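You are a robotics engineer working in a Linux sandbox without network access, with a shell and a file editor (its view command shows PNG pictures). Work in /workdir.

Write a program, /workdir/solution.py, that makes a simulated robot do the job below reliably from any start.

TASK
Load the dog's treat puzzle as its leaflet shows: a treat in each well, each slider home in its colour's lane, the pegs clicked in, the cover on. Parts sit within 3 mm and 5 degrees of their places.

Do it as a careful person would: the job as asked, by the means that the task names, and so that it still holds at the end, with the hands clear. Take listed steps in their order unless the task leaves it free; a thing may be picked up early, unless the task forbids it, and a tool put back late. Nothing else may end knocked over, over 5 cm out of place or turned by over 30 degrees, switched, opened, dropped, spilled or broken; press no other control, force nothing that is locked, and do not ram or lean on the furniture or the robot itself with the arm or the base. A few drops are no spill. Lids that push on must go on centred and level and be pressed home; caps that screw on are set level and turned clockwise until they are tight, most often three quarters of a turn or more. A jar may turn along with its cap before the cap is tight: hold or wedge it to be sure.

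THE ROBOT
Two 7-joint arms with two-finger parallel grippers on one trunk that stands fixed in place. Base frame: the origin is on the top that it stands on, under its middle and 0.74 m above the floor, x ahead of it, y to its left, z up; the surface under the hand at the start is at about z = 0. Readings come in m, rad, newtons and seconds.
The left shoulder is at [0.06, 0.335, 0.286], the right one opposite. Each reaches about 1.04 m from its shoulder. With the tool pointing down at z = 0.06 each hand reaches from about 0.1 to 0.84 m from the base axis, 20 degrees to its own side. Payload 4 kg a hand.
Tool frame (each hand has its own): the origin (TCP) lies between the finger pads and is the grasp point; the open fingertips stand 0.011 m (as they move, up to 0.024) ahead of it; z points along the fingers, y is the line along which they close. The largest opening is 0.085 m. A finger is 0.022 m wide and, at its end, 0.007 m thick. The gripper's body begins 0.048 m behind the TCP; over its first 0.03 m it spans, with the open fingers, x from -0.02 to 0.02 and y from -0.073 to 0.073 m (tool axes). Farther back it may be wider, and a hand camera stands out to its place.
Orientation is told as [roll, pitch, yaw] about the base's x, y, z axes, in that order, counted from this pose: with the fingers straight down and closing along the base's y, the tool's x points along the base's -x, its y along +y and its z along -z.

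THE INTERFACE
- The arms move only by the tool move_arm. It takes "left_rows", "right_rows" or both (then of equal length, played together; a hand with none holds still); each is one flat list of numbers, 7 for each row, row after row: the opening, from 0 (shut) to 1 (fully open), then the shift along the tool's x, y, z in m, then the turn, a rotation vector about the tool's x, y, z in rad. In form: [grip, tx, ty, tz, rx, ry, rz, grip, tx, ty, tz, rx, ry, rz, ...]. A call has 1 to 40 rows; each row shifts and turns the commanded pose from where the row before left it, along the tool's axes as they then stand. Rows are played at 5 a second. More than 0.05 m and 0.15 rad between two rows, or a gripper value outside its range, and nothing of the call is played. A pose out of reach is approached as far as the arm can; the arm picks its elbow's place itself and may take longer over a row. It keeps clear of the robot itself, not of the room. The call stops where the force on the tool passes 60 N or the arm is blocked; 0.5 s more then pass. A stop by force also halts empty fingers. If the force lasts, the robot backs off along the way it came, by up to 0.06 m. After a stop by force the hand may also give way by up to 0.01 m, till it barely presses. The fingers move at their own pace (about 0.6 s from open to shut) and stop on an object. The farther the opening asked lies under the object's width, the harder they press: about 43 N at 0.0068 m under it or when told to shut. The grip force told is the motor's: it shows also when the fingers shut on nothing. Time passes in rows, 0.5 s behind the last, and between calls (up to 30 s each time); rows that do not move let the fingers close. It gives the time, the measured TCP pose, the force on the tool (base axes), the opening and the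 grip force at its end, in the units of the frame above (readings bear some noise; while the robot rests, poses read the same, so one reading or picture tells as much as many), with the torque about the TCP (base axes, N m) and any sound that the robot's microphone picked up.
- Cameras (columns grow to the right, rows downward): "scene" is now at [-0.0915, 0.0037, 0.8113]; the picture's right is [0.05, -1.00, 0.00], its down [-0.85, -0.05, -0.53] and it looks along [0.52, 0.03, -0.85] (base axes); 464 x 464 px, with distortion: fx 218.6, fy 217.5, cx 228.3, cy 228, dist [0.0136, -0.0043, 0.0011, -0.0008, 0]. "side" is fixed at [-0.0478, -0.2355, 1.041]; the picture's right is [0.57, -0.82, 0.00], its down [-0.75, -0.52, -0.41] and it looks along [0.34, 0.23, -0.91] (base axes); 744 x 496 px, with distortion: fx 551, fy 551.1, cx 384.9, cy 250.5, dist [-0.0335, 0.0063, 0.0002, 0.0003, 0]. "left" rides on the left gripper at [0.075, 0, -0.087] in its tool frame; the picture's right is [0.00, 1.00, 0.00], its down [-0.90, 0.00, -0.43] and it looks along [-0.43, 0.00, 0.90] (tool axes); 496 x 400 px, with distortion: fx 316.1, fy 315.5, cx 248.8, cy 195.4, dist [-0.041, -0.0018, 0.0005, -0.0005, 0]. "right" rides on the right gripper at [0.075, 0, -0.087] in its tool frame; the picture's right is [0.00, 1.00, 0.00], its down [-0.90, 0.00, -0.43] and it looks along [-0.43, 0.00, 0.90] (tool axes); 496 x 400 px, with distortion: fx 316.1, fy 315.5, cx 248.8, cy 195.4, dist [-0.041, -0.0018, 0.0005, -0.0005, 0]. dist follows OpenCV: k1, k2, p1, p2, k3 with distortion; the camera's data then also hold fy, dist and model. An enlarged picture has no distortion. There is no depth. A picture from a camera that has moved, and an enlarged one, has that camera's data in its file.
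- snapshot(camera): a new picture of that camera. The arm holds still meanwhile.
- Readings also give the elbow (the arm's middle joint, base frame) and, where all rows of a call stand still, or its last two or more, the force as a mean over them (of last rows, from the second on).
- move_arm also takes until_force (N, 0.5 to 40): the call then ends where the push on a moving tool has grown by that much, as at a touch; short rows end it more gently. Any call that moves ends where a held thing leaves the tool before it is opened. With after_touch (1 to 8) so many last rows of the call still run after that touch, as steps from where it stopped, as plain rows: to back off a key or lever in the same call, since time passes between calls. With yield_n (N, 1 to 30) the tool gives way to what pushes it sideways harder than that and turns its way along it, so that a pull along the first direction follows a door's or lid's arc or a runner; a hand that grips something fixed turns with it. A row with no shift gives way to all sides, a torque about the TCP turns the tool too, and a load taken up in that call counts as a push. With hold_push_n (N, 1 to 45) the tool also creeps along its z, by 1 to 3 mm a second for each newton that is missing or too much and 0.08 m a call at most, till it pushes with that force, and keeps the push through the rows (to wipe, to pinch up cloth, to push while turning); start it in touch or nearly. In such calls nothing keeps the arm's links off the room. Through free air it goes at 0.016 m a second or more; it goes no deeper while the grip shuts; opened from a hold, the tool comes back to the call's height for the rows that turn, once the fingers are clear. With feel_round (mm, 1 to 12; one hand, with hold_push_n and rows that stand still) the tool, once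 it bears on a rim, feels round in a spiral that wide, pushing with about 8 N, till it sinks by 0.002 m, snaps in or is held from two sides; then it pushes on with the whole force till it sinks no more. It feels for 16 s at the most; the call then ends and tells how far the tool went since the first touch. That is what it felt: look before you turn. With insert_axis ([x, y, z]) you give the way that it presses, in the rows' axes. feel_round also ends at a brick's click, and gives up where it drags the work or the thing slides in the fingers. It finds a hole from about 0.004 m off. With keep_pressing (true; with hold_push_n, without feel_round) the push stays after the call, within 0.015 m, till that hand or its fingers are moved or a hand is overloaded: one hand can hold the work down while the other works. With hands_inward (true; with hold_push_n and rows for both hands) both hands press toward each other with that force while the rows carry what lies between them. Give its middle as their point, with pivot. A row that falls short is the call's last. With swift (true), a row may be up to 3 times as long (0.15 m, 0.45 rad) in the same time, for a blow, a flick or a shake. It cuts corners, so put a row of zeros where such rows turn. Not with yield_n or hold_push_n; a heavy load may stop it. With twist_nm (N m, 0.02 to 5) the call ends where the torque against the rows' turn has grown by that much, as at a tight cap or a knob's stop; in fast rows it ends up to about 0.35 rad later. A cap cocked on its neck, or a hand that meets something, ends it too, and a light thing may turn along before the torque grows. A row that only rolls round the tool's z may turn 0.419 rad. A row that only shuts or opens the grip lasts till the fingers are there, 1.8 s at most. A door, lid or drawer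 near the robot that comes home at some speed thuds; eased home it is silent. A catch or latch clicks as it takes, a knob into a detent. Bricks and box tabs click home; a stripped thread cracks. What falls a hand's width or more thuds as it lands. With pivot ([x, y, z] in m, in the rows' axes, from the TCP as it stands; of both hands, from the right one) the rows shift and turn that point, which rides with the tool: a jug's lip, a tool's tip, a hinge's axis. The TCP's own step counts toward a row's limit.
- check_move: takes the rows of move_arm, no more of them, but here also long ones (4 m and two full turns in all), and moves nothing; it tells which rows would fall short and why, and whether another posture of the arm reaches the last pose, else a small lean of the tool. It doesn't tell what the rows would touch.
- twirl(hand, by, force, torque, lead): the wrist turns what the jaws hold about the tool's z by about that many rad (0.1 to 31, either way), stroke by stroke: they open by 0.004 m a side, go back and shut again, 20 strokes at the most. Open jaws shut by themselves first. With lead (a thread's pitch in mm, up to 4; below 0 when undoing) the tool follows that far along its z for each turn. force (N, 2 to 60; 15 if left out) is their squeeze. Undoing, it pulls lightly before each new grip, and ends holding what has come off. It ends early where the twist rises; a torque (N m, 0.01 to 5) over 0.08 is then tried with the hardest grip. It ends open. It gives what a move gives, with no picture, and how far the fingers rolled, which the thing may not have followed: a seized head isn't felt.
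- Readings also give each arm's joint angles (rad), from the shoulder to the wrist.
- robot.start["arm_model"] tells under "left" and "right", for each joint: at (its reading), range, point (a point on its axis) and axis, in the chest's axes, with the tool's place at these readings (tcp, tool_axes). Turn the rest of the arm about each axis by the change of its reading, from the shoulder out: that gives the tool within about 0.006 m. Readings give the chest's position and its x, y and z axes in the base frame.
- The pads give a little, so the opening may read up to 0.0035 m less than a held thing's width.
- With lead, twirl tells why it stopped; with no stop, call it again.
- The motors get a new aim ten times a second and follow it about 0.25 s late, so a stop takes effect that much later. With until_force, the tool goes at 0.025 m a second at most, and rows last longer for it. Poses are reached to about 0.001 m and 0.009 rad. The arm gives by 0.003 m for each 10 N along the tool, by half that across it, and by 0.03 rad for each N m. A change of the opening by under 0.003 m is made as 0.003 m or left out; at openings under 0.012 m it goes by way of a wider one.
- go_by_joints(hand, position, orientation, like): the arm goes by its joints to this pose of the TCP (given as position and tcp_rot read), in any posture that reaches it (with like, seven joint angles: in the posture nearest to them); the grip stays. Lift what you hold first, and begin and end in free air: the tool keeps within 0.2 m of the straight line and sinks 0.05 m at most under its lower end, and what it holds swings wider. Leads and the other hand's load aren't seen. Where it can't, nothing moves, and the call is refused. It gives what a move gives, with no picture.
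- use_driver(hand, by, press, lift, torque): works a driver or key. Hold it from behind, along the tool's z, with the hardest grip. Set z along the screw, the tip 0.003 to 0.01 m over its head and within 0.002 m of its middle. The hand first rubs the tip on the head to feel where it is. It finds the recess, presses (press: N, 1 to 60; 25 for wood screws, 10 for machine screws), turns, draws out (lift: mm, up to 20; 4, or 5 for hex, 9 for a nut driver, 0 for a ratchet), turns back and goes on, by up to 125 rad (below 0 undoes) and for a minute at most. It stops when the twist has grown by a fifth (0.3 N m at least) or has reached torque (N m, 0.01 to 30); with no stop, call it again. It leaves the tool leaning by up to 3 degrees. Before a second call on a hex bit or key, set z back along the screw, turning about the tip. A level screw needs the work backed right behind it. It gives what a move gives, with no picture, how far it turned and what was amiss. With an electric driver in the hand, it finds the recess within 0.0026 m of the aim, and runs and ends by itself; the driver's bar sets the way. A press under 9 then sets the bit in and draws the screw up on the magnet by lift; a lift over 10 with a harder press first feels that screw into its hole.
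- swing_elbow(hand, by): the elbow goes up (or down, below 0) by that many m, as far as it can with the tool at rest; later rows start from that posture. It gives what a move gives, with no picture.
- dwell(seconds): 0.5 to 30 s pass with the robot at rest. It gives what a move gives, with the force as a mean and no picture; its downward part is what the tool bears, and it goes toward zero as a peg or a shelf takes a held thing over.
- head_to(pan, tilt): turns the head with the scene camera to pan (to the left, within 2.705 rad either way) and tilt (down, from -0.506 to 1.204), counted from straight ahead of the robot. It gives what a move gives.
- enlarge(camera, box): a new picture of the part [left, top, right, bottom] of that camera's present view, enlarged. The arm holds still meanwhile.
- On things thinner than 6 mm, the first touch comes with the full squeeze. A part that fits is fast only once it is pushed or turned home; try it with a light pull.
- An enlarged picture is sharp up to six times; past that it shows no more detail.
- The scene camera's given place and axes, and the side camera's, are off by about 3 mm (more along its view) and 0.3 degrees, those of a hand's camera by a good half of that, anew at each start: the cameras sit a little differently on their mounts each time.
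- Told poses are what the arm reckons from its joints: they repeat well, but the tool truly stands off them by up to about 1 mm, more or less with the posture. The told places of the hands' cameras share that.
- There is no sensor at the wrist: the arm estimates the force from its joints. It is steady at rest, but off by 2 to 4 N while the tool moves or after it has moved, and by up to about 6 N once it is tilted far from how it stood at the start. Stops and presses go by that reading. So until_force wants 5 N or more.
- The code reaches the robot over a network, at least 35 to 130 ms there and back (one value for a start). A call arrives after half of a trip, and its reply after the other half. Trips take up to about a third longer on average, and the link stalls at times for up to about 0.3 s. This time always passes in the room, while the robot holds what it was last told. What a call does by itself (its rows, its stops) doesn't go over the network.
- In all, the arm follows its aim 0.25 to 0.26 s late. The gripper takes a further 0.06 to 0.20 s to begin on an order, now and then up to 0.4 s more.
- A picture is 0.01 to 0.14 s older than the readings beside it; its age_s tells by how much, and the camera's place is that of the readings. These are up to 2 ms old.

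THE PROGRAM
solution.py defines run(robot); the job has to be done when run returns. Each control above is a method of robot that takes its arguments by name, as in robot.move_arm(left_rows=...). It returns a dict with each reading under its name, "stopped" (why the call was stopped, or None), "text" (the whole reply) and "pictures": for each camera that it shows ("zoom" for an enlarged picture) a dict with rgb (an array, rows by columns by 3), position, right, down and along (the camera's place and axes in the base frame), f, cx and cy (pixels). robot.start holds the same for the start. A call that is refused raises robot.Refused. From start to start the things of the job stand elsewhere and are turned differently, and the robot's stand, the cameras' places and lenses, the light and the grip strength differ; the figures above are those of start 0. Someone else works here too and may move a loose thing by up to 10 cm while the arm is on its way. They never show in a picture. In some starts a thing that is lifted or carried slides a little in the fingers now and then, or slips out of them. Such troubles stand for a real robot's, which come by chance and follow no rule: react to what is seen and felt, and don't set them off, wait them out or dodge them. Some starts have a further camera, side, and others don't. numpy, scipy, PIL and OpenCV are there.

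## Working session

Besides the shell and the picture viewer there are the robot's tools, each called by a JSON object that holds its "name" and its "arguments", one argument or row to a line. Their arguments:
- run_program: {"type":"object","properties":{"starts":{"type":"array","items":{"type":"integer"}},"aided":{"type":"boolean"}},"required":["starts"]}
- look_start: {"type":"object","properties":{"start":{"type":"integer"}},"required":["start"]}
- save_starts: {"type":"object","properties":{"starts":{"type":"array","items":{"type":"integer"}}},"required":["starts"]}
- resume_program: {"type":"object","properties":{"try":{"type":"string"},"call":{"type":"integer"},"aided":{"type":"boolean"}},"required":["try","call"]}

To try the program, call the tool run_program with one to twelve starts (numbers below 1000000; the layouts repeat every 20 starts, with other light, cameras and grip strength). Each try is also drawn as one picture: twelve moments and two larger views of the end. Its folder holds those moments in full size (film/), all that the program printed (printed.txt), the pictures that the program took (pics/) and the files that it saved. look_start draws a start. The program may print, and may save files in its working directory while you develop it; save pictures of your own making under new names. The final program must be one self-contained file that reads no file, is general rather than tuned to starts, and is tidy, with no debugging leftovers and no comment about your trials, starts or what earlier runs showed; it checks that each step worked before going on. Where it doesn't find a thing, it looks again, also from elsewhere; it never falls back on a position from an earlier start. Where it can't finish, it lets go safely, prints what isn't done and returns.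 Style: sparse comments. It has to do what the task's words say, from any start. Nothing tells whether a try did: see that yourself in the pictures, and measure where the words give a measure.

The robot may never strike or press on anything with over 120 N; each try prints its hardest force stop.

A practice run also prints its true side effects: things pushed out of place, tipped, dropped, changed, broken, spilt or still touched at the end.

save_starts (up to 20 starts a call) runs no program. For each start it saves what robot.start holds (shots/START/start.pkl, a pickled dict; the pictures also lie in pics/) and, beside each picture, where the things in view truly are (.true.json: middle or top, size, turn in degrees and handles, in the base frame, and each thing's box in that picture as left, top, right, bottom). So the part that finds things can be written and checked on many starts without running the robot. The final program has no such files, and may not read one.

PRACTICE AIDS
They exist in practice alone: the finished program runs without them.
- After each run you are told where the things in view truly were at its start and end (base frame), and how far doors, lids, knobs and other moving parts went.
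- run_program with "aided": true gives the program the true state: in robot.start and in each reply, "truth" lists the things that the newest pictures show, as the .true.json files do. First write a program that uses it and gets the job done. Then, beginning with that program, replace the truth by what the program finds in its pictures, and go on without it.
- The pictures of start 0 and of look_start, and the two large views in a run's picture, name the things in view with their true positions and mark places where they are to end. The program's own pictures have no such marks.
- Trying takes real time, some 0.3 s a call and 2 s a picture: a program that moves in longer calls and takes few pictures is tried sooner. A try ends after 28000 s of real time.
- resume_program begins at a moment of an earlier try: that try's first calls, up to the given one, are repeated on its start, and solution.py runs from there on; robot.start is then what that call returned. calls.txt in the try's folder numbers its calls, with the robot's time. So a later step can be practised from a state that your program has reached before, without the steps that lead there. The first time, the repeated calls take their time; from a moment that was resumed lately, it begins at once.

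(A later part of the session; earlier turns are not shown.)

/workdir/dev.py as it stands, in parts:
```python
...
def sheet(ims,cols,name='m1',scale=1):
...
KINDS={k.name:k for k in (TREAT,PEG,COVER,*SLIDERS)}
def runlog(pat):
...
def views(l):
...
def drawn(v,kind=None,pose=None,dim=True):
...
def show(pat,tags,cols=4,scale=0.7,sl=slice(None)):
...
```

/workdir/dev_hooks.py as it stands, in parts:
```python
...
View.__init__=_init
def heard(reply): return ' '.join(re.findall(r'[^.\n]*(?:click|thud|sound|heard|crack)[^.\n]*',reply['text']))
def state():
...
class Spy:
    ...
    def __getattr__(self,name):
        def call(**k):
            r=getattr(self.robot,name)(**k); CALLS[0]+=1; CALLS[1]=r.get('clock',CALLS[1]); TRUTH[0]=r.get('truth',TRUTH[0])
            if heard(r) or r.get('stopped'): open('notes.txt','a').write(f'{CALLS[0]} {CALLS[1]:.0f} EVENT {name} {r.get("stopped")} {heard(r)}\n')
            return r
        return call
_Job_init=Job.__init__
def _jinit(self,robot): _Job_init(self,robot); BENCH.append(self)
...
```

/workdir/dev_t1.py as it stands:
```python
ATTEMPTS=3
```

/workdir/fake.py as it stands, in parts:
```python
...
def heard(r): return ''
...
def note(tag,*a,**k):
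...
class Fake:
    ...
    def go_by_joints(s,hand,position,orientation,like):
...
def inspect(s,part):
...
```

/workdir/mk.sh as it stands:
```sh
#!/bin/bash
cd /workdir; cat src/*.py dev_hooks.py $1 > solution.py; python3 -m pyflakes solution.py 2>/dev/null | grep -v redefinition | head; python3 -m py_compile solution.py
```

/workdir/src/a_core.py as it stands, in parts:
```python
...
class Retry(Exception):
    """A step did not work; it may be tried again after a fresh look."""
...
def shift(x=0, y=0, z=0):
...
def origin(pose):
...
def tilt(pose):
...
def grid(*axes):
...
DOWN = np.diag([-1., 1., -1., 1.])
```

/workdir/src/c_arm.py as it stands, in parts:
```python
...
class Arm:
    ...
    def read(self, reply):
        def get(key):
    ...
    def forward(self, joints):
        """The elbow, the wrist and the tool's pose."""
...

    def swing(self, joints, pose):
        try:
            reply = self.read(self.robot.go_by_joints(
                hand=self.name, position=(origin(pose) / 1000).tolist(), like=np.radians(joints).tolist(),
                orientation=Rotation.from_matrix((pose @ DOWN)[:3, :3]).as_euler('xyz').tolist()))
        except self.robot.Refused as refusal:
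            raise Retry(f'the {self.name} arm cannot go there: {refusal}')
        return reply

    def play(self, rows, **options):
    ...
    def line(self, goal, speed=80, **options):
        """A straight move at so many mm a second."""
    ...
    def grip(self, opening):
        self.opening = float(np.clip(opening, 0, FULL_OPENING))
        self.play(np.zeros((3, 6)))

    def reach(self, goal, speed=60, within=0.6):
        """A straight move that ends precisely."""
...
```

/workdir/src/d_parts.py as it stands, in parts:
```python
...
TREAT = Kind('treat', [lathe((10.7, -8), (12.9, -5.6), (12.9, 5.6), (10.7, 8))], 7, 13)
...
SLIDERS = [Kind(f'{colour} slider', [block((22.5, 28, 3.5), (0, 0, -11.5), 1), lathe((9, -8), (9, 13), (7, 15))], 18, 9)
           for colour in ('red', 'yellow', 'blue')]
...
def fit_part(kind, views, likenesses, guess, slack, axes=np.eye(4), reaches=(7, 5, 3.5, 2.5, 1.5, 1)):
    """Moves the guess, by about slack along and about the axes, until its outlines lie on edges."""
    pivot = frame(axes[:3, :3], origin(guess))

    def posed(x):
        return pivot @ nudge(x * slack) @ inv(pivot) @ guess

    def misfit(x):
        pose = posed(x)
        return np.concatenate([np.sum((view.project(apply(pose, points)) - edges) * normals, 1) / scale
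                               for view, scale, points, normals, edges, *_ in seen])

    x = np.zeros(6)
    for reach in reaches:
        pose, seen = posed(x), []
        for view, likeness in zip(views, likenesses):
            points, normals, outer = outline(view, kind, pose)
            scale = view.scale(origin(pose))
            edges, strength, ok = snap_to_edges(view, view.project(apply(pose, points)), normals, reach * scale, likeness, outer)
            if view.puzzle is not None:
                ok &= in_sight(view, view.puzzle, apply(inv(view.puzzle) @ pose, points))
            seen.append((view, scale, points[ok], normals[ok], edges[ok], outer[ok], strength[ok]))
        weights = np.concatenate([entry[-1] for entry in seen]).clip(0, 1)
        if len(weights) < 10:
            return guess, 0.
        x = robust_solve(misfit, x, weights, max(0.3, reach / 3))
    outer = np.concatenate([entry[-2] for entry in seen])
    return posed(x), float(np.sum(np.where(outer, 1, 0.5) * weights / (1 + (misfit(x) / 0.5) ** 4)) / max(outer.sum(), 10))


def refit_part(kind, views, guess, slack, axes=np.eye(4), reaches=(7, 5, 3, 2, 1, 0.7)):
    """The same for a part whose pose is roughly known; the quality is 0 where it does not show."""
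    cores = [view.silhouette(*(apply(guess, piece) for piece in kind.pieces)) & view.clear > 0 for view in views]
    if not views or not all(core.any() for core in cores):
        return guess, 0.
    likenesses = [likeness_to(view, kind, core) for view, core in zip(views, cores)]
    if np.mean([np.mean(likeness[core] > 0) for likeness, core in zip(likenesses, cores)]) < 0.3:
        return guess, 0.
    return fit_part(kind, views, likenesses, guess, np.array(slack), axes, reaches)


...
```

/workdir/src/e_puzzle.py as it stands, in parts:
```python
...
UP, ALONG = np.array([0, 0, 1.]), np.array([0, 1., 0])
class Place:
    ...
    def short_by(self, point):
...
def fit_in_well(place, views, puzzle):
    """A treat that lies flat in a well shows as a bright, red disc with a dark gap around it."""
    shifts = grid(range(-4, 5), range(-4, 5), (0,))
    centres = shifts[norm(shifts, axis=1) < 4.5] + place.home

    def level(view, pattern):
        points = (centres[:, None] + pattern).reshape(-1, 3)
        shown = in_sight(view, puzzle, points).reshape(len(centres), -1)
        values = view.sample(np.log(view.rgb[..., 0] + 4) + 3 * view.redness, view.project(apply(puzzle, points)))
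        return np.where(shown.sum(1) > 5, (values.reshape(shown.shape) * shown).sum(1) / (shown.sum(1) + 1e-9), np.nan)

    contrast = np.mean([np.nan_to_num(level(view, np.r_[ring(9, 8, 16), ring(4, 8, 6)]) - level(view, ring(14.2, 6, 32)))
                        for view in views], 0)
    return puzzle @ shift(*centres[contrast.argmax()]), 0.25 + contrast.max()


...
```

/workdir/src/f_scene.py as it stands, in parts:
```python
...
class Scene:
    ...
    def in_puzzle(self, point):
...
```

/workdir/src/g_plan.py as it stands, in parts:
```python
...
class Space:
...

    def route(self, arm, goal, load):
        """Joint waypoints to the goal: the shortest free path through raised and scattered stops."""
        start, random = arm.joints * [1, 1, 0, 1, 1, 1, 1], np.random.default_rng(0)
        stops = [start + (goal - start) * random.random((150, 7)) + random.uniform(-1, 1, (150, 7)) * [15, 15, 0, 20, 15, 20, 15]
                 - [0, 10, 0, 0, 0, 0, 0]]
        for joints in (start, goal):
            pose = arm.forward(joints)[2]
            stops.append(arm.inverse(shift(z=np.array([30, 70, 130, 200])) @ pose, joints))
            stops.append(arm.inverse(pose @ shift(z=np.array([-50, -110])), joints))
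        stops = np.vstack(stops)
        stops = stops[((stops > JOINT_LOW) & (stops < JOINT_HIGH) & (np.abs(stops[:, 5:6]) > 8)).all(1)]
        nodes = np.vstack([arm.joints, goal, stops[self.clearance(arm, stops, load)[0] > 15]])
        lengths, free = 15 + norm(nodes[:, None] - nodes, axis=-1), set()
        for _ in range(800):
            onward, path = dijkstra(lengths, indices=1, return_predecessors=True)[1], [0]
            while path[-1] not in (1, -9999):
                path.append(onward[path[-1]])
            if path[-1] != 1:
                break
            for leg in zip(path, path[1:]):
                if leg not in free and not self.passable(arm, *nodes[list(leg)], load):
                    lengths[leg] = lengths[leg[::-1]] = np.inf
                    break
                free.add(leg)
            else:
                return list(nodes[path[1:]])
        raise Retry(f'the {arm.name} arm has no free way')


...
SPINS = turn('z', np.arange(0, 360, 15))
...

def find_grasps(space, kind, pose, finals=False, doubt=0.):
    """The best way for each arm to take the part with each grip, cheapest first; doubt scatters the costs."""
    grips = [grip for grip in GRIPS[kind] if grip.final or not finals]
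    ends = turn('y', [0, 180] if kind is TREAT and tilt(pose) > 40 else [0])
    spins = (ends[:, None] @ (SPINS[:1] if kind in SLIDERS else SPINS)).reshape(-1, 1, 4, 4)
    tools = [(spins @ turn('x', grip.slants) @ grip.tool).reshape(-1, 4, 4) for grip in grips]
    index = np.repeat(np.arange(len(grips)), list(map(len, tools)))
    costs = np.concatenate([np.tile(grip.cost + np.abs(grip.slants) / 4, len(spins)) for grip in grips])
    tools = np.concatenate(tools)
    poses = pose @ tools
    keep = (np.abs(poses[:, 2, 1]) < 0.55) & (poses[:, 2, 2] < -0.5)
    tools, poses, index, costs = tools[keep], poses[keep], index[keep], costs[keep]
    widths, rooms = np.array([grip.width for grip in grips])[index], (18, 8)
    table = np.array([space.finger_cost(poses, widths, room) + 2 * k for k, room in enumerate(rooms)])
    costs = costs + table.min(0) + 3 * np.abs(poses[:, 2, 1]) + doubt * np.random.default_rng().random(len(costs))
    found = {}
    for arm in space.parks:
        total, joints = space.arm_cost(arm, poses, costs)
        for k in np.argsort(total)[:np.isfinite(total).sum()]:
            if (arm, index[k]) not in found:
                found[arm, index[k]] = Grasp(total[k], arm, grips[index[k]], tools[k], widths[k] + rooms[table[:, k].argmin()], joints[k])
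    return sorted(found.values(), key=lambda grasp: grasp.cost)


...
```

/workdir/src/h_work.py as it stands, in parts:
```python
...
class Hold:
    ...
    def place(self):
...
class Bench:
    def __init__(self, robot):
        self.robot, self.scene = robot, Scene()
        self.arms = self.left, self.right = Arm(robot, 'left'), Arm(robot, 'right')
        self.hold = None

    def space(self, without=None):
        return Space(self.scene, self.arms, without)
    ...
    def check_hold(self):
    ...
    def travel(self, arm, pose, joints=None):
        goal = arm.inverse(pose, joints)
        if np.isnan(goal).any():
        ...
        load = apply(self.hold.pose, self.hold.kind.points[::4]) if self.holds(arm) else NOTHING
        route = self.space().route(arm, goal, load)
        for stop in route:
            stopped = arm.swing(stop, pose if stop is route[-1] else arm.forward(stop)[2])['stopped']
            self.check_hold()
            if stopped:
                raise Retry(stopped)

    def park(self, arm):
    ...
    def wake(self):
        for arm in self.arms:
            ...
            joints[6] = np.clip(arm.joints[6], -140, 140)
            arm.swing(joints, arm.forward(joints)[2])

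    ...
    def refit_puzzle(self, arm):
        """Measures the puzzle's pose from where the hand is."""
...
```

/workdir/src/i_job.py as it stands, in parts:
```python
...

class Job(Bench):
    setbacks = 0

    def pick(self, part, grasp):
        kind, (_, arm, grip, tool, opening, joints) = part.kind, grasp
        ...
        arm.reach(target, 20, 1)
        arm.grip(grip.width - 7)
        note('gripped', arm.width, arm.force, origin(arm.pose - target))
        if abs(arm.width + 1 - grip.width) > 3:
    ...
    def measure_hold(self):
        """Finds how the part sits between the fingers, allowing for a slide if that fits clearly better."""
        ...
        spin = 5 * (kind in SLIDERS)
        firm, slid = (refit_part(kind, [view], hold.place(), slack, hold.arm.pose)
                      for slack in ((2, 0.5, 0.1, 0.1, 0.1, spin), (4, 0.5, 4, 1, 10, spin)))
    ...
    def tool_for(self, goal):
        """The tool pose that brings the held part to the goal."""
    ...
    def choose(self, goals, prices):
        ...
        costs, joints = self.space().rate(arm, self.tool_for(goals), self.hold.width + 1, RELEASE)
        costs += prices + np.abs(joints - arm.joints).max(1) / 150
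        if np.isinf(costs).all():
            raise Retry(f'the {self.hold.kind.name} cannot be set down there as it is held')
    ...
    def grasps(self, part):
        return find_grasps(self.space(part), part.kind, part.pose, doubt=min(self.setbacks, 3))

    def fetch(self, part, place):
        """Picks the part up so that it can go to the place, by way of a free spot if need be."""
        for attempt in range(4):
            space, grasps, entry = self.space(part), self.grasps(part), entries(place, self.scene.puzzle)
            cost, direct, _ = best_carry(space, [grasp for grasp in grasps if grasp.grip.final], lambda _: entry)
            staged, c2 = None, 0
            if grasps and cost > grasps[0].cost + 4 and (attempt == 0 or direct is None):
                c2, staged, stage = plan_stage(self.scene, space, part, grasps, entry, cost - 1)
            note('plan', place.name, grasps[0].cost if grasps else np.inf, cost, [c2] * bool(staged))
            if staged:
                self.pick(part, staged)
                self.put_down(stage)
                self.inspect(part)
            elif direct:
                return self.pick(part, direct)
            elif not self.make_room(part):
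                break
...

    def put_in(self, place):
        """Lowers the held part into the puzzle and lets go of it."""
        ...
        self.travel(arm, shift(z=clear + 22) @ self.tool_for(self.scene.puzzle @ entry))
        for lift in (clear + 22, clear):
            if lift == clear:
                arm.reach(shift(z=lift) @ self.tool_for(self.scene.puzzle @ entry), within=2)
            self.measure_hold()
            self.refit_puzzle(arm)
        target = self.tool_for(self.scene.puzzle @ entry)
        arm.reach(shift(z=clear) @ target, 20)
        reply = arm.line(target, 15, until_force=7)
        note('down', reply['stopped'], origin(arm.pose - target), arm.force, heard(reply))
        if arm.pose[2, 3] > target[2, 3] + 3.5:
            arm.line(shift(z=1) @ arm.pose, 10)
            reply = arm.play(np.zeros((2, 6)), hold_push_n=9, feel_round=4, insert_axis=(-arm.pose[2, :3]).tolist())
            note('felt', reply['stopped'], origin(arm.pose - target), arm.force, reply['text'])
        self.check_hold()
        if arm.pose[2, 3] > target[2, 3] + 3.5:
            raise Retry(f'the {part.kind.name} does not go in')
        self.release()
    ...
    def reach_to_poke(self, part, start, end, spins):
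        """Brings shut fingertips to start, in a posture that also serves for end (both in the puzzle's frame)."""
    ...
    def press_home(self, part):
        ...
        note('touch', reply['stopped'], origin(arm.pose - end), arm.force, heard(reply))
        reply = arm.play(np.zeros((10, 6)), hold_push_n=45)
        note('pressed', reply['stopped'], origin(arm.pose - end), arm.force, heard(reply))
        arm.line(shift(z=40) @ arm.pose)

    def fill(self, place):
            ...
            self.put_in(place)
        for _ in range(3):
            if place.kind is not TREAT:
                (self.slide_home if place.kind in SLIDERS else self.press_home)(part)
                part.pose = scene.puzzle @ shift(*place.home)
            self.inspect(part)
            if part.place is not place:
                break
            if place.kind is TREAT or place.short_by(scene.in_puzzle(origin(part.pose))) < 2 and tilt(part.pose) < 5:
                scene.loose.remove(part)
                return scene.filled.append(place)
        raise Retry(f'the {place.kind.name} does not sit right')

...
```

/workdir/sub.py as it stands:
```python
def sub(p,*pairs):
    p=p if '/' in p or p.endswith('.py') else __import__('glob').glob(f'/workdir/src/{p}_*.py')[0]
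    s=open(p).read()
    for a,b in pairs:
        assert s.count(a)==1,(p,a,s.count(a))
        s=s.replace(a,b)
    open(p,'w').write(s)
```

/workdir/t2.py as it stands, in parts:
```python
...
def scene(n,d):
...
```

View /workdir/pics/m1.png

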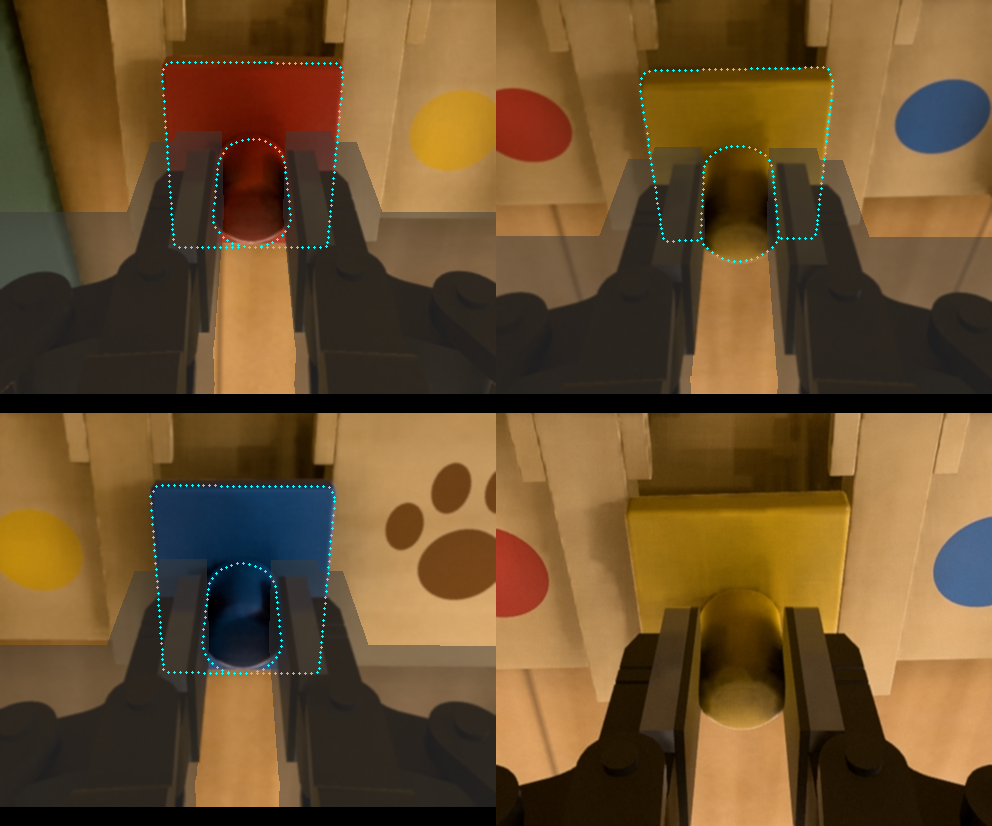

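```bash
cd /workdir && export OMP_NUM_THREADS=1 && python3 - <<'E'
from sub import sub
sub('c',('''    def swing(self, joints, pose):
        try:
            reply = self.read(self.robot.go_by_joints(
                hand=self.name, position=(origin(pose) / 1000).tolist(), like=np.radians(joints).tolist(),
                orientation=Rotation.from_matrix((pose @ DOWN)[:3, :3]).as_euler('xyz').tolist()))
        except self.robot.Refused as refusal:
            raise Retry(f'the {self.name} arm cannot go there: {refusal}')
        return reply
''','''    def swing(self, joints, splits=3):
        """A move by the joints, in halves where the robot refuses the whole."""
        pose = self.forward(joints)[2]
        try:
            reply = self.read(self.robot.go_by_joints(
                hand=self.name, position=(origin(pose) / 1000).tolist(), like=np.radians(joints).tolist(),
                orientation=Rotation.from_matrix((pose @ DOWN)[:3, :3]).as_euler('xyz').tolist()))
        except self.robot.Refused as refusal:
            note('refused', self.name, self.joints, joints, refusal)
            if not splits:
                raise Retry(f'the {self.name} arm cannot go there: {refusal}')
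            self.swing((self.joints + joints) / 2, splits - 1)
            return self.swing(joints, splits - 1)
        if reply['stopped']:
            raise Retry(reply['stopped'])
'''),
('''        self.play(np.zeros((3, 6)))
''','''        return self.play(np.zeros((3, 6)))
'''))
sub('h',('''        route = self.space().route(arm, goal, load)
        for stop in route:
            stopped = arm.swing(stop, pose if stop is route[-1] else arm.forward(stop)[2])['stopped']
            self.check_hold()
            if stopped:
                raise Retry(stopped)
''','''        for stop in self.space().route(arm, goal, load, self.random):
            arm.swing(stop)
            self.check_hold()
'''),
('''arm.swing(joints, arm.forward(joints)[2])''','''arm.swing(joints)'''),
('''        self.hold = None

    def space''','''        self.hold, self.setbacks, self.random = None, 0, np.random.default_rng(0)

    def scatter(self, count):
        """Added to costs, so that a choice which failed is not made again and again."""
        return min(self.setbacks, 3) * self.random.random(count)

    def space'''))
sub('g',('''def route(self, arm, goal, load):''','''def route(self, arm, goal, load, random):'''),
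('''start, random = arm.joints * [1, 1, 0, 1, 1, 1, 1], np.random.default_rng(0)''','''start = arm.joints * [1, 1, 0, 1, 1, 1, 1]'''),
('''finals=False, doubt=0.):
    """The best way for each arm to take the part with each grip, cheapest first; doubt scatters the costs."""''','''finals=False, scatter=np.zeros):
    """The best way for each arm to take the part with each grip, cheapest first."""'''),
('''doubt * np.random.default_rng().random(len(costs))''','''scatter(len(costs))'''))
sub('d',('''axes=np.eye(4), reaches=(7, 5, 3, 2, 1, 0.7)):
    """The same for a part whose pose is roughly known; the quality is 0 where it does not show."""''','''axes=np.eye(4), reaches=(7, 5, 3, 2, 1, 0.7), least=0.2):
    """The same for a part whose pose is roughly known; the quality is 0 where less than that share of it shows."""'''),
(''' < 0.3:
        return guess, 0.''',''' < least:
        return guess, 0.'''))
sub('e',('''    shifts = grid(range(-4, 5), range(-4, 5), (0,))
''','''    shifts = grid(range(-8, 9), range(-8, 9), (0,)) / 2
'''))
sub('i',('''class Job(Bench):
    setbacks = 0

''','''class Job(Bench):
'''),
('''        arm.grip(grip.width - 7)
        note('gripped', arm.width,''','''        reply = arm.grip(0)
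        note('gripped', arm.width, reply[arm.name + '_grip_force'],'''),
('''slack, hold.arm.pose)''','''slack, hold.arm.pose, least=0)'''),
('''        costs += prices + np.abs(joints - arm.joints).max(1) / 150
''','''        costs += prices + np.abs(joints - arm.joints).max(1) / 150 + self.scatter(len(goals))
'''),
('''doubt=min(self.setbacks, 3))''','''scatter=self.scatter)'''),
('''        for lift in (clear + 22, clear):
            if lift == clear:
                arm.reach(shift(z=lift) @ self.tool_for(self.scene.puzzle @ entry), within=2)
            self.measure_hold()
            self.refit_puzzle(arm)
        target = self.tool_for(self.scene.puzzle @ entry)
        arm.reach(shift(z=clear) @ target, 20)
        reply = arm.line(target, 15, until_force=7)
        note('down', reply['stopped'], origin(arm.pose - target), arm.force, heard(reply))
        if arm.pose[2, 3] > target[2, 3] + 3.5:
            arm.line(shift(z=1) @ arm.pose, 10)
            reply = arm.play(np.zeros((2, 6)), hold_push_n=9, feel_round=4, insert_axis=(-arm.pose[2, :3]).tolist())
            note('felt', reply['stopped'], origin(arm.pose - target), arm.force, reply['text'])
        self.check_hold()
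        if arm.pose[2, 3] > target[2, 3] + 3.5:
''','''        target = self.aim(entry)
        for _ in range(3):
            arm.reach(shift(z=clear) @ target, within=2)
            target = self.aim(entry)
            arm.reach(shift(z=clear) @ target, 20)
            reply = arm.line(target, 15, until_force=8)
            note('down', bool(reply['stopped']), origin(arm.pose - target), arm.force, heard(reply))
            if arm.pose[2, 3] < target[2, 3] + 3.5:
                break
        else:
            reply = arm.play(np.zeros((2, 6)), hold_push_n=9, feel_round=3, insert_axis=(-arm.pose[2, :3]).tolist())
            note('felt', reply['stopped'], origin(arm.pose - target), arm.force)
        self.check_hold()
        if arm.pose[2, 3] > target[2, 3] + 3.5:
'''),
('''    def put_in(self, place):''','''    def aim(self, entry):
        """The tool pose that brings the held part to the entry, by fresh pictures of both."""
        self.measure_hold()
        self.refit_puzzle(self.hold.arm)
        return self.tool_for(self.scene.puzzle @ entry)

    def put_in(self, place):'''),
('''        reply = arm.play(np.zeros((10, 6)), hold_push_n=45)
        note('pressed', reply['stopped'], origin(arm.pose - end), arm.force, heard(reply))
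        arm.line(shift(z=40) @ arm.pose)
''','''        for force in (20, 32, 45):
            if 'snap' not in reply['text']:
                reply = arm.play(np.zeros((10, 6)), hold_push_n=force)
                note('pressed', force, reply['stopped'], origin(arm.pose - end), arm.force, heard(reply))
        arm.line(shift(z=40) @ arm.pose)

    def centre(self, part):
        """Drags a treat to the middle of its well with the fingertips on its top."""
        off = (self.scene.in_puzzle(origin(part.pose)) - part.place.home) * [1, 1, 0]
        top = part.place.home + part.kind.top * UP
        arm, end = self.reach_to_poke(part, top + off / 2 + 5 * UP, top + 5 * UP, SPINS[::2])
        reply = arm.line(shift(z=-8) @ arm.pose, 10, until_force=7)
        note('ontreat', bool(reply['stopped']), origin(arm.pose - end), arm.force)
        step = -off @ (inv(arm.pose) @ self.scene.puzzle)[:3, :3].T / 4000
        reply = arm.play([np.zeros(6)] * 3 + [(*step, 0, 0, 0)] * 4, hold_push_n=7)
        note('dragged', reply['stopped'], origin(arm.pose - end), arm.force)
        arm.line(shift(z=40) @ arm.pose)
'''),
('''        for _ in range(3):
            if place.kind is not TREAT:
                (self.slide_home if place.kind in SLIDERS else self.press_home)(part)
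                part.pose = scene.puzzle @ shift(*place.home)
            self.inspect(part)
            if part.place is not place:
                break
            if place.kind is TREAT or place.short_by(scene.in_puzzle(origin(part.pose))) < 2 and tilt(part.pose) < 5:
                scene.loose.remove(part)
                return scene.filled.append(place)
''','''        for attempt in range(4):
            if place.kind is not TREAT:
                (self.slide_home if place.kind in SLIDERS else self.press_home)(part)
            elif attempt:
                self.centre(part)
            part.pose = scene.puzzle @ shift(*place.home)
            self.inspect(part)
            if part.place is not place:
                break
            off = norm(scene.in_puzzle(origin(part.pose)) - place.home)
            if off < 2 and tilt(part.pose) < 5 or place.kind is TREAT and attempt == 3:
                scene.loose.remove(part)
                return scene.filled.append(place)
'''))
sub('dev_hooks.py',('''            r=getattr(self.robot,name)(**k); CALLS[0]+=1;''','''            r=getattr(self.robot,name)(**k)
            if name=='go_by_joints':
                a=getattr(BENCH[0],k['hand']); open('swings.txt','a').write(f"{CALLS[0]+1} {r['clock']-CALLS[1]:.2f} {np.abs(np.degrees(k['like'])-a.joints).max():.1f} {np.abs(np.degrees(k['like'])-np.degrees(r[a.name+'_joint angles'])).max():.1f} {a.joints} {np.degrees(k['like'])}\\n")
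            CALLS[0]+=1;'''),("(?:click|thud|sound|heard|crack)","(?:click|thud|sound|heard|crack|snap)"))
E
grep -n "swing" fake.py; echo "ATTEMPTS=5" > dev_t1.py; ./mk.sh dev_t1.py
```

```text
(no output)
```

{"name": "run_program", "arguments": {
  "starts": [42,47,40],
  "aided": true
}}

```text
start 42: the program ran to its end; ended at 937 s after 524 calls; force stops 0; side effects: puzzle peg is still touched; picture: runs/015_start42/film.png
truly, at the start (base frame, m): treat puzzle middle [0.315, -0.15, 0.019], turned -90.0 degrees; round dog treat middle [0.366, 0.128, 0.018], turned -152.0 degrees; round dog treat middle [0.228, 0.196, 0.018], turned 75.0 degrees; round dog treat middle [0.166, 0.074, 0.018], turned 37.0 degrees; round dog treat middle [0.349, 0.217, 0.018], turned 108.0 degrees; red slider middle [0.383, -0.526, 0.025], turned 39.0 degrees; yellow slider middle [0.303, -0.355, 0.025], turned -76.0 degrees; blue slider middle [0.22, -0.503, 0.025], turned -64.0 degrees; round cover middle [0.361, -0.443, 0.035], turned -111.0 degrees; locking peg middle [0.331, 0.08, 0.021], turned 100.0 degrees; locking peg middle [0.245, 0.057, 0.021], turned 52.0 degrees; locking peg middle [0.183, 0.025, 0.019], turned -37.0 degrees; oil lamp leaflet middle [0.569, -0.4, 0.133], turned -90.0 degrees; treat puzzle leaflet middle [0.541, 0.138, 0.133], turned -95.0 degrees; slider board middle [0.294, -0.461, 0.005], turned -79.0 degrees; treat board middle [0.255, 0.162, 0.012], turned -76.0 degrees
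truly, at the end (base frame, m): treat puzzle middle [0.316, -0.151, 0.019], turned -90.0 degrees; round dog treat middle [0.36, -0.057, 0.015], turned -73.0 degrees; round dog treat middle [0.362, -0.248, 0.015], turned -42.0 degrees; round dog treat middle [0.359, -0.12, 0.015], turned -14.0 degrees; round dog treat middle [0.36, -0.182, 0.015], turned 10.0 degrees; red slider middle [0.361, -0.058, 0.041], turned 90.0 degrees; yellow slider middle [0.361, -0.119, 0.041], turned -90.0 degrees; blue slider middle [0.361, -0.181, 0.041], turned -90.0 degrees; round cover middle [0.361, -0.443, 0.035], turned -111.0 degrees; locking peg middle [0.331, 0.08, 0.021], turned 100.0 degrees; locking peg middle [0.317, -0.058, 0.037], turned -138.0 degrees; locking peg middle [0.33, -0.467, 0.303], turned 58.0 degrees; slider board middle [0.294, -0.461, 0.005], turned -79.0 degrees; oil lamp leaflet middle [0.569, -0.4, 0.133], turned -90.0 degrees; treat board middle [0.255, 0.162, 0.012], turned -76.0 degrees; treat puzzle leaflet middle [0.541, 0.138, 0.133], turned -95.0 degrees
Setback: the puzzle is not where it was
Setback: the right arm cannot go there: it found no way there; nothing moved
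Setback: the right arm cannot go there: it found no way there; nothing moved
Setback: the right arm cannot go there: it found no way there; nothing moved
Setback: the right arm cannot go there: it found no way there; nothing moved
Not done: the peg behind the yellow slider, the peg behind the blue slider, the cover on

start 47: the program ran to its end; ended at 1029 s after 624 calls; force stops 0; side effects: puzzle cover is still touched; picture: runs/015_start47/film.png
truly, at the start (base frame, m): treat puzzle middle [0.397, 0.037, 0.019], turned -89.0 degrees; round dog treat middle [0.237, 0.386, 0.018], turned -17.0 degrees; round dog treat middle [0.311, 0.32, 0.018], turned 172.0 degrees; round dog treat middle [0.336, 0.247, 0.018], turned -16.0 degrees; round dog treat middle [0.284, 0.411, 0.018], turned -47.0 degrees; red slider middle [0.327, -0.25, 0.025], turned -47.0 degrees; yellow slider middle [0.244, -0.351, 0.022], turned 60.0 degrees; blue slider middle [0.397, -0.333, 0.025], turned 152.0 degrees; round cover middle [0.402, -0.155, 0.035], turned 108.0 degrees; locking peg middle [0.339, 0.386, 0.021], turned 112.0 degrees; locking peg middle [0.443, 0.355, 0.021], turned 47.0 degrees; locking peg middle [0.364, 0.334, 0.021], turned -17.0 degrees; oil lamp leaflet middle [0.619, -0.2, 0.133], turned -90.0 degrees; treat board middle [0.349, 0.315, 0.012], turned -86.0 degrees; treat puzzle leaflet middle [0.622, 0.286, 0.133], turned -90.0 degrees; slider board middle [0.345, -0.225, 0.005], turned -90.0 degrees
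truly, at the end (base frame, m): treat puzzle middle [0.398, 0.037, 0.019], turned -89.0 degrees; round dog treat middle [0.446, -0.057, 0.015], turned -96.0 degrees; round dog treat middle [0.44, 0.071, 0.015], turned -74.0 degrees; round dog treat middle [0.439, 0.131, 0.015], turned -71.0 degrees; round dog treat middle [0.443, 0.007, 0.015], turned -131.0 degrees; red slider middle [0.44, 0.132, 0.041], turned -89.0 degrees; yellow slider middle [0.441, 0.07, 0.041], turned 91.0 degrees; blue slider middle [0.443, 0.007, 0.041], turned -89.0 degrees; round cover middle [0.33, -0.47, 0.296], turned 105.0 degrees; locking peg middle [0.396, 0.13, 0.036], turned 111.0 degrees; locking peg middle [0.399, 0.006, 0.036], turned -167.0 degrees; locking peg middle [0.398, 0.068, 0.036], turned -141.0 degrees; treat board middle [0.348, 0.315, 0.012], turned -86.0 degrees; slider board middle [0.345, -0.225, 0.005], turned -90.0 degrees
Setback: the cover is not where it was
Setback: the puzzle is not where it was
Setback: the right arm cannot go there: it found no way there; nothing moved
Setback: the right arm cannot go there: it found no way there; nothing moved
Setback: the right arm cannot go there: it found no way there; nothing moved
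Not done: the cover on

start 40: the program ran to its end; ended at 1189 s after 660 calls; force stops 0; side effects: puzzle cover is still touched; picture: runs/015_start40/film.png
truly, at the start (base frame, m): treat puzzle middle [0.255, -0.007, 0.019], turned -173.0 degrees; round dog treat middle [0.165, 0.202, 0.011], turned 143.0 degrees; round dog treat middle [0.208, 0.397, 0.008], turned 21.0 degrees; round dog treat middle [0.367, 0.163, 0.013], turned 6.0 degrees; round dog treat middle [0.284, 0.385, 0.018], turned 30.0 degrees; red slider middle [0.278, -0.35, 0.025], turned 2.0 degrees; yellow slider middle [0.282, -0.239, 0.025], turned 84.0 degrees; blue slider middle [0.167, -0.283, 0.023], turned -4.0 degrees; round cover middle [0.407, -0.369, 0.031], turned 86.0 degrees; locking peg middle [0.251, 0.181, 0.021], turned 168.0 degrees; locking peg middle [0.292, 0.296, 0.021], turned -8.0 degrees; locking peg middle [0.413, 0.358, 0.019], turned 29.0 degrees; treat puzzle leaflet middle [0.554, 0.256, 0.133], turned -90.0 degrees; treat board middle [0.292, 0.282, 0.012], turned -85.0 degrees; oil lamp leaflet middle [0.569, -0.25, 0.133], turned -90.0 degrees; slider board middle [0.3, -0.251, 0.005], turned -96.0 degrees
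truly, at the end (base frame, m): treat puzzle middle [0.256, -0.007, 0.019], turned -174.0 degrees; round dog treat middle [0.29, -0.046, 0.015], turned 45.0 degrees; round dog treat middle [0.165, -0.06, 0.015], turned -6.0 degrees; round dog treat middle [0.231, -0.054, 0.015], turned -129.0 degrees; round dog treat middle [0.352, -0.039, 0.015], turned -68.0 degrees; red slider middle [0.353, -0.041, 0.041], turned 6.0 degrees; yellow slider middle [0.292, -0.048, 0.041], turned -174.0 degrees; blue slider middle [0.23, -0.055, 0.041], turned 6.0 degrees; round cover middle [0.33, -0.47, 0.294], turned -120.0 degrees; locking peg middle [0.287, -0.005, 0.036], turned -139.0 degrees; locking peg middle [0.348, 0.003, 0.036], turned -72.0 degrees; locking peg middle [0.225, -0.011, 0.036], turned -27.0 degrees; treat board middle [0.293, 0.282, 0.012], turned -85.0 degrees; slider board middle [0.3, -0.251, 0.005], turned -96.0 degrees; treat puzzle leaflet middle [0.554, 0.256, 0.133], turned -90.0 degrees; oil lamp leaflet middle [0.569, -0.25, 0.133], turned -90.0 degrees
Setback: the puzzle is not where it was
Setback: the right arm cannot go there: it found no way there; nothing moved
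Setback: the right arm cannot go there: it found no way there; nothing moved
Setback: the right arm cannot go there: it found no way there; nothing moved
Setback: the right arm cannot go there: it found no way there; nothing moved
Not done: the cover on
```

```bash
cd /workdir && export OMP_NUM_THREADS=1; for s in 42 47 40; do echo == $s; grep -E "gripped|down|felt|slid |touch|pressed|ontreat|dragged|inplace|SETBACK|refused" runs/015_start$s/notes.txt | grep -v EVENT | sed 's/stopped in row.*got//; s/it found no way.*//' | awk '!/gripped/ || ++n<4' | cut -c1-150 | awk '!/refused/ || ++m<7'; done; python3 - <<'E'
from dev import *
ims=[]
for s in (42,47,40):
  L=runlog(f'015_start{s}')
  for k,l in enumerate(L):
    if l['tag']=='SETBACK' and 'not where' in l['line']:
        p=L[k-1]; print(p['line']); v=views(p)[0]; ims.append(drawn(v,KINDS.get(p['kind']),p['pose']))
sheet(ims,2,scale=0.9)
E
```

```text
== 42
107 276 gripped 24.00 30.70 [ 0.6 -2.9  1.8] [-0.13  0.34 -0.64]
119 288 down False [-0.57  0.34  0.15] [ 0.2 -1.   0.8] 
128 303 inplace a treat in well 1 [-0.5  0.   0. ] 0.00 1.26
135 320 gripped 24.40 31.00 [0.  0.2 2.2] [-0.12  0.73  0.11]
146 330 down False [ 0.28 -0.43 -0.9 ] [1.2 0.6 2.7] 
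156 344 inplace a treat in well 2 [ 1.  -0.5  0. ] 0.00 1.34
162 357 gripped 24.40 30.50 [ 0.8 -2.2  3. ] [0.3  0.32 0.1 ]
176 369 down False [ 0.22 -0.09 -0.8 ] [ 0.9 -2.   0.2] 
186 383 inplace a treat in well 3 [0.5 1.  0. ] 0.00 1.45
202 402 down False [ 0.79 -0.15  0.4 ] [-0.9  0.   1.3] 
211 411 inplace a treat in well 4 [2.  1.5 0. ] 0.00 1.60
216 418 ontreat False [ 0.81 -0.69 -5.48] [-1.  -0.3  5.4]
217 420 dragged None [ 0.31  0.41 -5.68] [ 0.5 -2.3  6.6]
225 427 inplace a treat in well 4 [1.5 0.5 0. ] 0.00 1.63
241 447 down False [-0.15  0.08 -0.28] [-0.9 -0.3  1.5] 
248 460 slid None [-1.41  1.1   0.98] [-0.5 -4.2 -0.1] 
258 480 inplace the red slider home [0.02 0.55 0.34] 0.81 1.31
278 506 down False [ 0.01  0.33 -0.21] [0.3 0.9 2. ] 
285 520 slid None [-1.27  0.06  0.28] [-0.4 -4.3  1.1] 
295 538 inplace the yellow slider home [-0.51  0.47  0.49] 0.57 1.42
314 564 down True [-0.31  0.04  5.34] [0.6 0.3 2.5] 
321 569 down True [ 0.16 -0.33  9.93] [ 0.8 -0.4  2. ] 
326 573 down True [-1.21  0.12  8.24] [1.1 0.4 0.6] 
327 588 felt stopped in row 2 (right hand): it sank and bears again, or is held from two sides; the commanded pose is now the measured one [-8.01  0.0
335 612 slid None [ 1.5   0.9  -0.92] [ 1.5 -2.2  1.7] 
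345 626 inplace the blue slider home [-0.35  0.9   0.18] 0.56 1.45
386 703 down True [-0.28  0.15  3.35] [ 0.2 -2.   2.8] 
394 715 touch None [ 1.51 -1.81  5.12] [-1.6 -1.7 13.1] 
395 718 pressed 20 None [ 1.31 -1.61  0.32] [-3.9  0.8 21.4] heard: snap
403 725 inplace the peg behind the red slider [0.67 0.64 1.12] 2.91 0.93
437 791 refused right [ 39.42  27.22   0.17 132.7  118.2  -32.2  -21.43] [ 55.12  19.51   0.   115.36  48.36  48.08  10.29] 
437 791 refused right [ 39.42  27.22   0.17 132.7  118.2  -32.2  -21.43] [ 47.27  23.36   0.09 124.03  83.28   7.94  -5.57] 
443 800 SETBACK the puzzle is not where it was
456 831 refused right [ 13.81   0.69  -4.41 128.97  89.9   26.01   7.51] [ 38.28  39.86   0.   130.43  92.62 -41.52 -14.58] 
456 831 refused right [ 13.81   0.69  -4.41 128.97  89.9   26.01   7.51] [ 26.04  20.28  -2.21 129.7   91.26  -7.75  -3.54] 
456 831 refused right [ 13.81   0.69  -4.41 128.97  89.9   26.01   7.51] [ 19.93  10.48  -3.31 129.34  90.58   9.13   1.98] 
456 831 refused right [ 13.81   0.69  -4.41 128.97  89.9   26.01   7.51] [ 16.87   5.58  -3.86 129.15  90.24  17.57   4.74] 
456 831 SETBACK the right arm cannot go there: 
470 864 SETBACK the right arm cannot go there: 
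484 896 SETBACK the right arm cannot go there: 
499 927 SETBACK the right arm cannot go there: 
== 47
106 260 gripped 24.00 29.70 [ 0.5  0.8 -1.4] [-0.38  0.16  0.62]
117 269 down False [-0.42  0.21 -0.82] [ 0.7 -1.7 -0.5] 
126 277 inplace a treat in well 1 [ 0.5 -0.5  0. ] 0.00 1.38
134 303 gripped 24.40 29.60 [ 1.2 -0.3  1. ] [-0.27  0.47  0.92]
147 318 down False [-0.09 -0.18 -0.69] [-0.3  0.4  0.3] 
156 331 inplace a treat in well 2 [-3. -0.  0.] 0.00 1.68
161 339 ontreat True [ 0.64  1.64 -5.28] [-1.3 -2.3  0. ]
162 341 dragged None [ 0.94  0.44 -5.68] [-0.5  1.3  6.4]
170 348 inplace a treat in well 2 [-1.5 -1.   0. ] 0.00 1.55
177 359 gripped 24.00 29.80 [-2.4 -0.3  0.4] [ 0.56 -0.14  0.12]
189 369 down False [ 0.76 -0.18  0.13] [0.3 0.9 0.2] 
199 385 inplace a treat in well 3 [-0.  1.  0.] 0.00 1.33
219 410 down False [-0.17  0.52  0.16] [2.  0.9 0.2] 
228 421 inplace a treat in well 4 [-1.  3.  0.] 0.00 1.29
233 428 ontreat False [ 2.1   0.99 -5.68] [ 0.  -0.2  5.4]
234 430 dragged None [ 1.9   0.89 -5.68] [3.  1.1 6.4]
242 437 inplace a treat in well 4 [-0.5  1.5  0. ] 0.00 1.23
264 477 down True [-0.45  0.33 10.49] [-0.1 -2.1 -0.5] 
271 482 down False [0.2  0.09 0.33] [ 0.3  1.7 -1.1] 
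278 494 slid None [-0.3  -0.39 -0.52] [ 0.11 -3.2  -2.2 ] 
287 502 inplace the red slider home [-0.16  0.62  0.36] 1.92 1.80
308 533 down False [-0.24 -0.34  0.11] [-0.2 -0.2  0.5] 
315 546 slid None [-1.19  0.81  0.68] [ 1.18 -0.63  0.3 ] 
324 564 inplace the yellow slider home [-0.45  0.38  0.3 ] 0.12 1.51
345 599 down False [ 0.49 -0.07  0.11] [ 0.1 -0.6 -0.2] 
352 611 slid None [-1.64  0.16  0.78] [ 2.04 -2.55  0.5 ] 
361 618 inplace the blue slider home [0.18 0.59 0.27] 0.32 1.68
379 645 down False [-0.29  0.72  1.37] [2.7 1.2 4.5] 
386 656 touch None [0.33 0.24 3.62] [ 1.3 -1.8  8.3] 
387 658 pressed 20 None [ 1.13  1.14 -0.58] [-2.5 -5.6 21.1] heard: snap
395 671 inplace the peg behind the red slider [-0.41 -0.04  0.24] 0.52 0.91
427 727 refused left [ 38.39  11.    -2.81 115.68  97.   -17.42   1.38] [ 69.2   34.25   0.   125.14  72.19  44.49  30.09] 
435 735 down True [ 0.54 -0.73  8.02] [ 0.  -0.2 -2.3] 
439 738 down False [-0.37  0.24  1.83] [-1.2 -2.3  2. ] 
446 751 touch None [ 1.14 -0.79  3.62] [-1.6  1.3 11. ] 
447 754 pressed 20 None [ 0.84 -0.89  0.22] [-4.2  2.9 20.3] heard: snap
455 763 inplace the peg behind the yellow slider [0.39 0.8  0.83] 2.32 0.93
497 829 down True [-0.07  0.35  7.44] [-0.4  0.5  1.6] 
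504 835 down True [0.28 0.26 6.68] [2.  1.1 1.3] 
508 838 down False [0.07 0.51 2.21] [ 1.6 -0.5  6.4] 
515 851 touch  [0.31 0.95 4.42] [ 2.2 -0.3  0.6] 
516 854 pressed 20 None [-0.89  0.35 -0.18] [-4.3 -2.5 20.3] heard: snap
524 860 inplace the peg behind the blue slider [-0.15  0.61  0.49] 1.46 0.91
529 875 SETBACK the cover is not where it was
563 932 SETBACK the puzzle is not where it was
574 951 refused right [ -1.09  -1.32  26.13 103.59   0.57  77.52 117.11] [ 27.94  20.09   0.   129.65   0.    30.26  62.06] 
575 956 refused right [ 13.29   9.11  13.18 116.88   0.29  53.97  89.78] [ 27.94  20.09   0.   129.65   0.    30.26  62.06] 
575 956 refused right [ 13.29   9.11  13.18 116.88   0.29  53.97  89.78] [ 20.62  14.6    6.59 123.27   0.14  42.11  75.92] 
576 957 refused right [ 17.48  11.52  10.6  120.49   0.11  47.78  83.08] [ 20.62  14.6    6.59 123.27   0.14  42.11  75.92] 
576 957 SETBACK the right arm cannot go there: 
588 980 refused right [ -3.5   -1.38  23.61 103.59   0.57  77.41 116.88] [ 31.54  22.76   0.   124.48   0.    32.76  28.46] 
590 988 SETBACK the right arm cannot go there: 
604 1018 SETBACK the right arm cannot go there: 
== 40
107 279 gripped 24.80 39.50 [-0.4 -0.8 -0.8] [-0.01  0.29 -0.24]
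119 289 down False [-0.39 -0.14 -0.55] [0.4 1.  0.2] 
128 310 inplace a treat in well 1 [-1.  -2.5  0. ] 0.00 1.39
133 319 ontreat True [ 0.12  0.49 -5.28] [-1.5  0.9  0.3]
134 321 dragged None [ 0.32 -0.21 -5.48] [-1.4  3.2  5.2]
142 327 inplace a treat in well 1 [ 0.5 -1.   0. ] 0.00 1.19
148 339 gripped 25.20 39.50 [-1.5  0.1  0.4] [-0.44  0.1   0.34]
172 395 gripped 24.50 40.60 [-3.   0.8 -0.8] [-0.08 -0.28  0.68]
185 404 down False [-0.34  0.72 -0.84] [-1.8  0.6 -0.5] 
194 412 inplace a treat in well 2 [-0.  -0.5  0. ] 0.00 1.22
236 498 down False [-0.18  0.38 -0.25] [-2.8  1.4 -0.8] 
245 506 inplace a treat in well 3 [-1.   0.5  0. ] 0.00 1.23
265 540 down False [-0.04 -0.59  0.41] [-0.6 -1.1 -1.9] 
274 559 inplace a treat in well 4 [ 0. -1. -0.] 0.00 1.29
291 583 down True [ 1.21 -0.44 11.79] [-1.6  0.8 -0.5] 
298 587 down False [-0.04 -0.18 -0.06] [-2.  -0.7 -0.1] 
305 601 slid None [-1.07  0.55 -0.12] [ 1.43 -1.57  0.5 ] 
314 611 inplace the red slider home [0.56 0.44 0.51] 0.50 1.28
332 641 down False [ 0.26 -0.28 -0.03] [-1.  -0.6  0.7] 
339 653 slid None [-1.75  0.26 -0.32] [ 1.02 -2.44 -0.2 ] 
348 667 inplace the yellow slider home [-0.49  0.32  0.25] 0.25 1.44
368 698 down True [ 0.16 -0.91 10.17] [ 0.1  0.5 -1.2] 
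375 703 down False [ 0.1  -0.85  0.45] [0.5 0.  0.9] 
382 718 slid None [-1.98 -0.08  0.18] [-0.28 -3.19 -0.4 ] 
391 732 inplace the blue slider home [-0.49  0.18  0.1 ] 0.25 1.36
437 822 down False [-0.05  0.08  0.69] [-2.6 -0.2  0.6] 
444 835 touch None [0.48 1.06 1.82] [-3.3 -1.6  8.4] 
445 837 pressed 20 None [ 0.48  0.66 -0.28] [-5.5 -5.  19.5] heard: snap
453 854 inplace the peg behind the red slider [-0.09 -0.37  0.77] 0.74 0.96
464 877 refused left [ 53.8   31.4    1.09  98.61  88.98 -47.21   2.58] [69.25 30.04  0.   84.68 59.43 33.33 16.31] 
476 891 down False [ 0.07 -0.96  0.81] [ 1.1 -2.9  1.9] 
483 902 touch None [ 0.67 -0.59  3.62] [-1.5  2.3 11.1] 
484 905 pressed 20 None [ 0.57 -0.19 -0.08] [-3.7  2.4 20.1] heard: snap
493 920 inplace the peg behind the yellow slider [-0.5  -0.04  0.39] 0.85 0.91
535 1010 down True [-0.05 -0.15  6.8 ] [-1.2 -0.2 -1.6] 
541 1015 down True [-0.32  0.46  7.53] [-1.3 -0.4 -2.4] 
548 1020 down False [-0.11 -0.26  1.95] [-2.5 -0.2  2.5] 
555 1033 touch  [-0.16 -0.02  4.02] [-2.6 -0.5  0.4] 
556 1035 pressed 20 None [0.34 0.78 0.02] [-1.9 -4.1 18.8] heard: snap
564 1042 inplace the peg behind the blue slider [ 0.59  0.18 -0.1 ] 1.98 0.66
580 1062 SETBACK the puzzle is not where it was
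592 1083 refused right [ -0.17  -1.49  26.81 103.71   0.8   77.41 116.71] [ 27.66  20.06   0.   129.6    0.    30.34  92.34] 
593 1088 refused right [ 13.18   9.11  13.18 116.83   0.17  54.2  105.08] [ 27.66  20.06   0.   129.6    0.    30.34  92.34] 
593 1088 refused right [ 13.18   9.11  13.18 116.83   0.17  54.2  105.08] [ 20.42  14.59   6.59 123.21   0.09  42.27  98.71] 
594 1089 refused right [ 16.9   11.69  10.2  120.32   0.17  48.19 101.7 ] [ 20.42  14.59   6.59 123.21   0.09  42.27  98.71] 
594 1089 SETBACK the right arm cannot go there: 
606 1111 refused right [ -3.61  -1.2   23.61 103.42   0.69  77.58 117.  ] [ 27.78  19.97   0.   129.77   0.    30.26  32.22] 
608 1119 SETBACK the right arm cannot go there: 
622 1149 SETBACK the right arm cannot go there: 
636 1179 SETBACK the right arm cannot go there: 
puzzle [0. 0. 0.] 0.00
pregrasp left 0.00 [0. 0. 0.] 0.00
puzzle [0. 0. 0.] 0.00
puzzle [0. 0. 0.] 0.00
```

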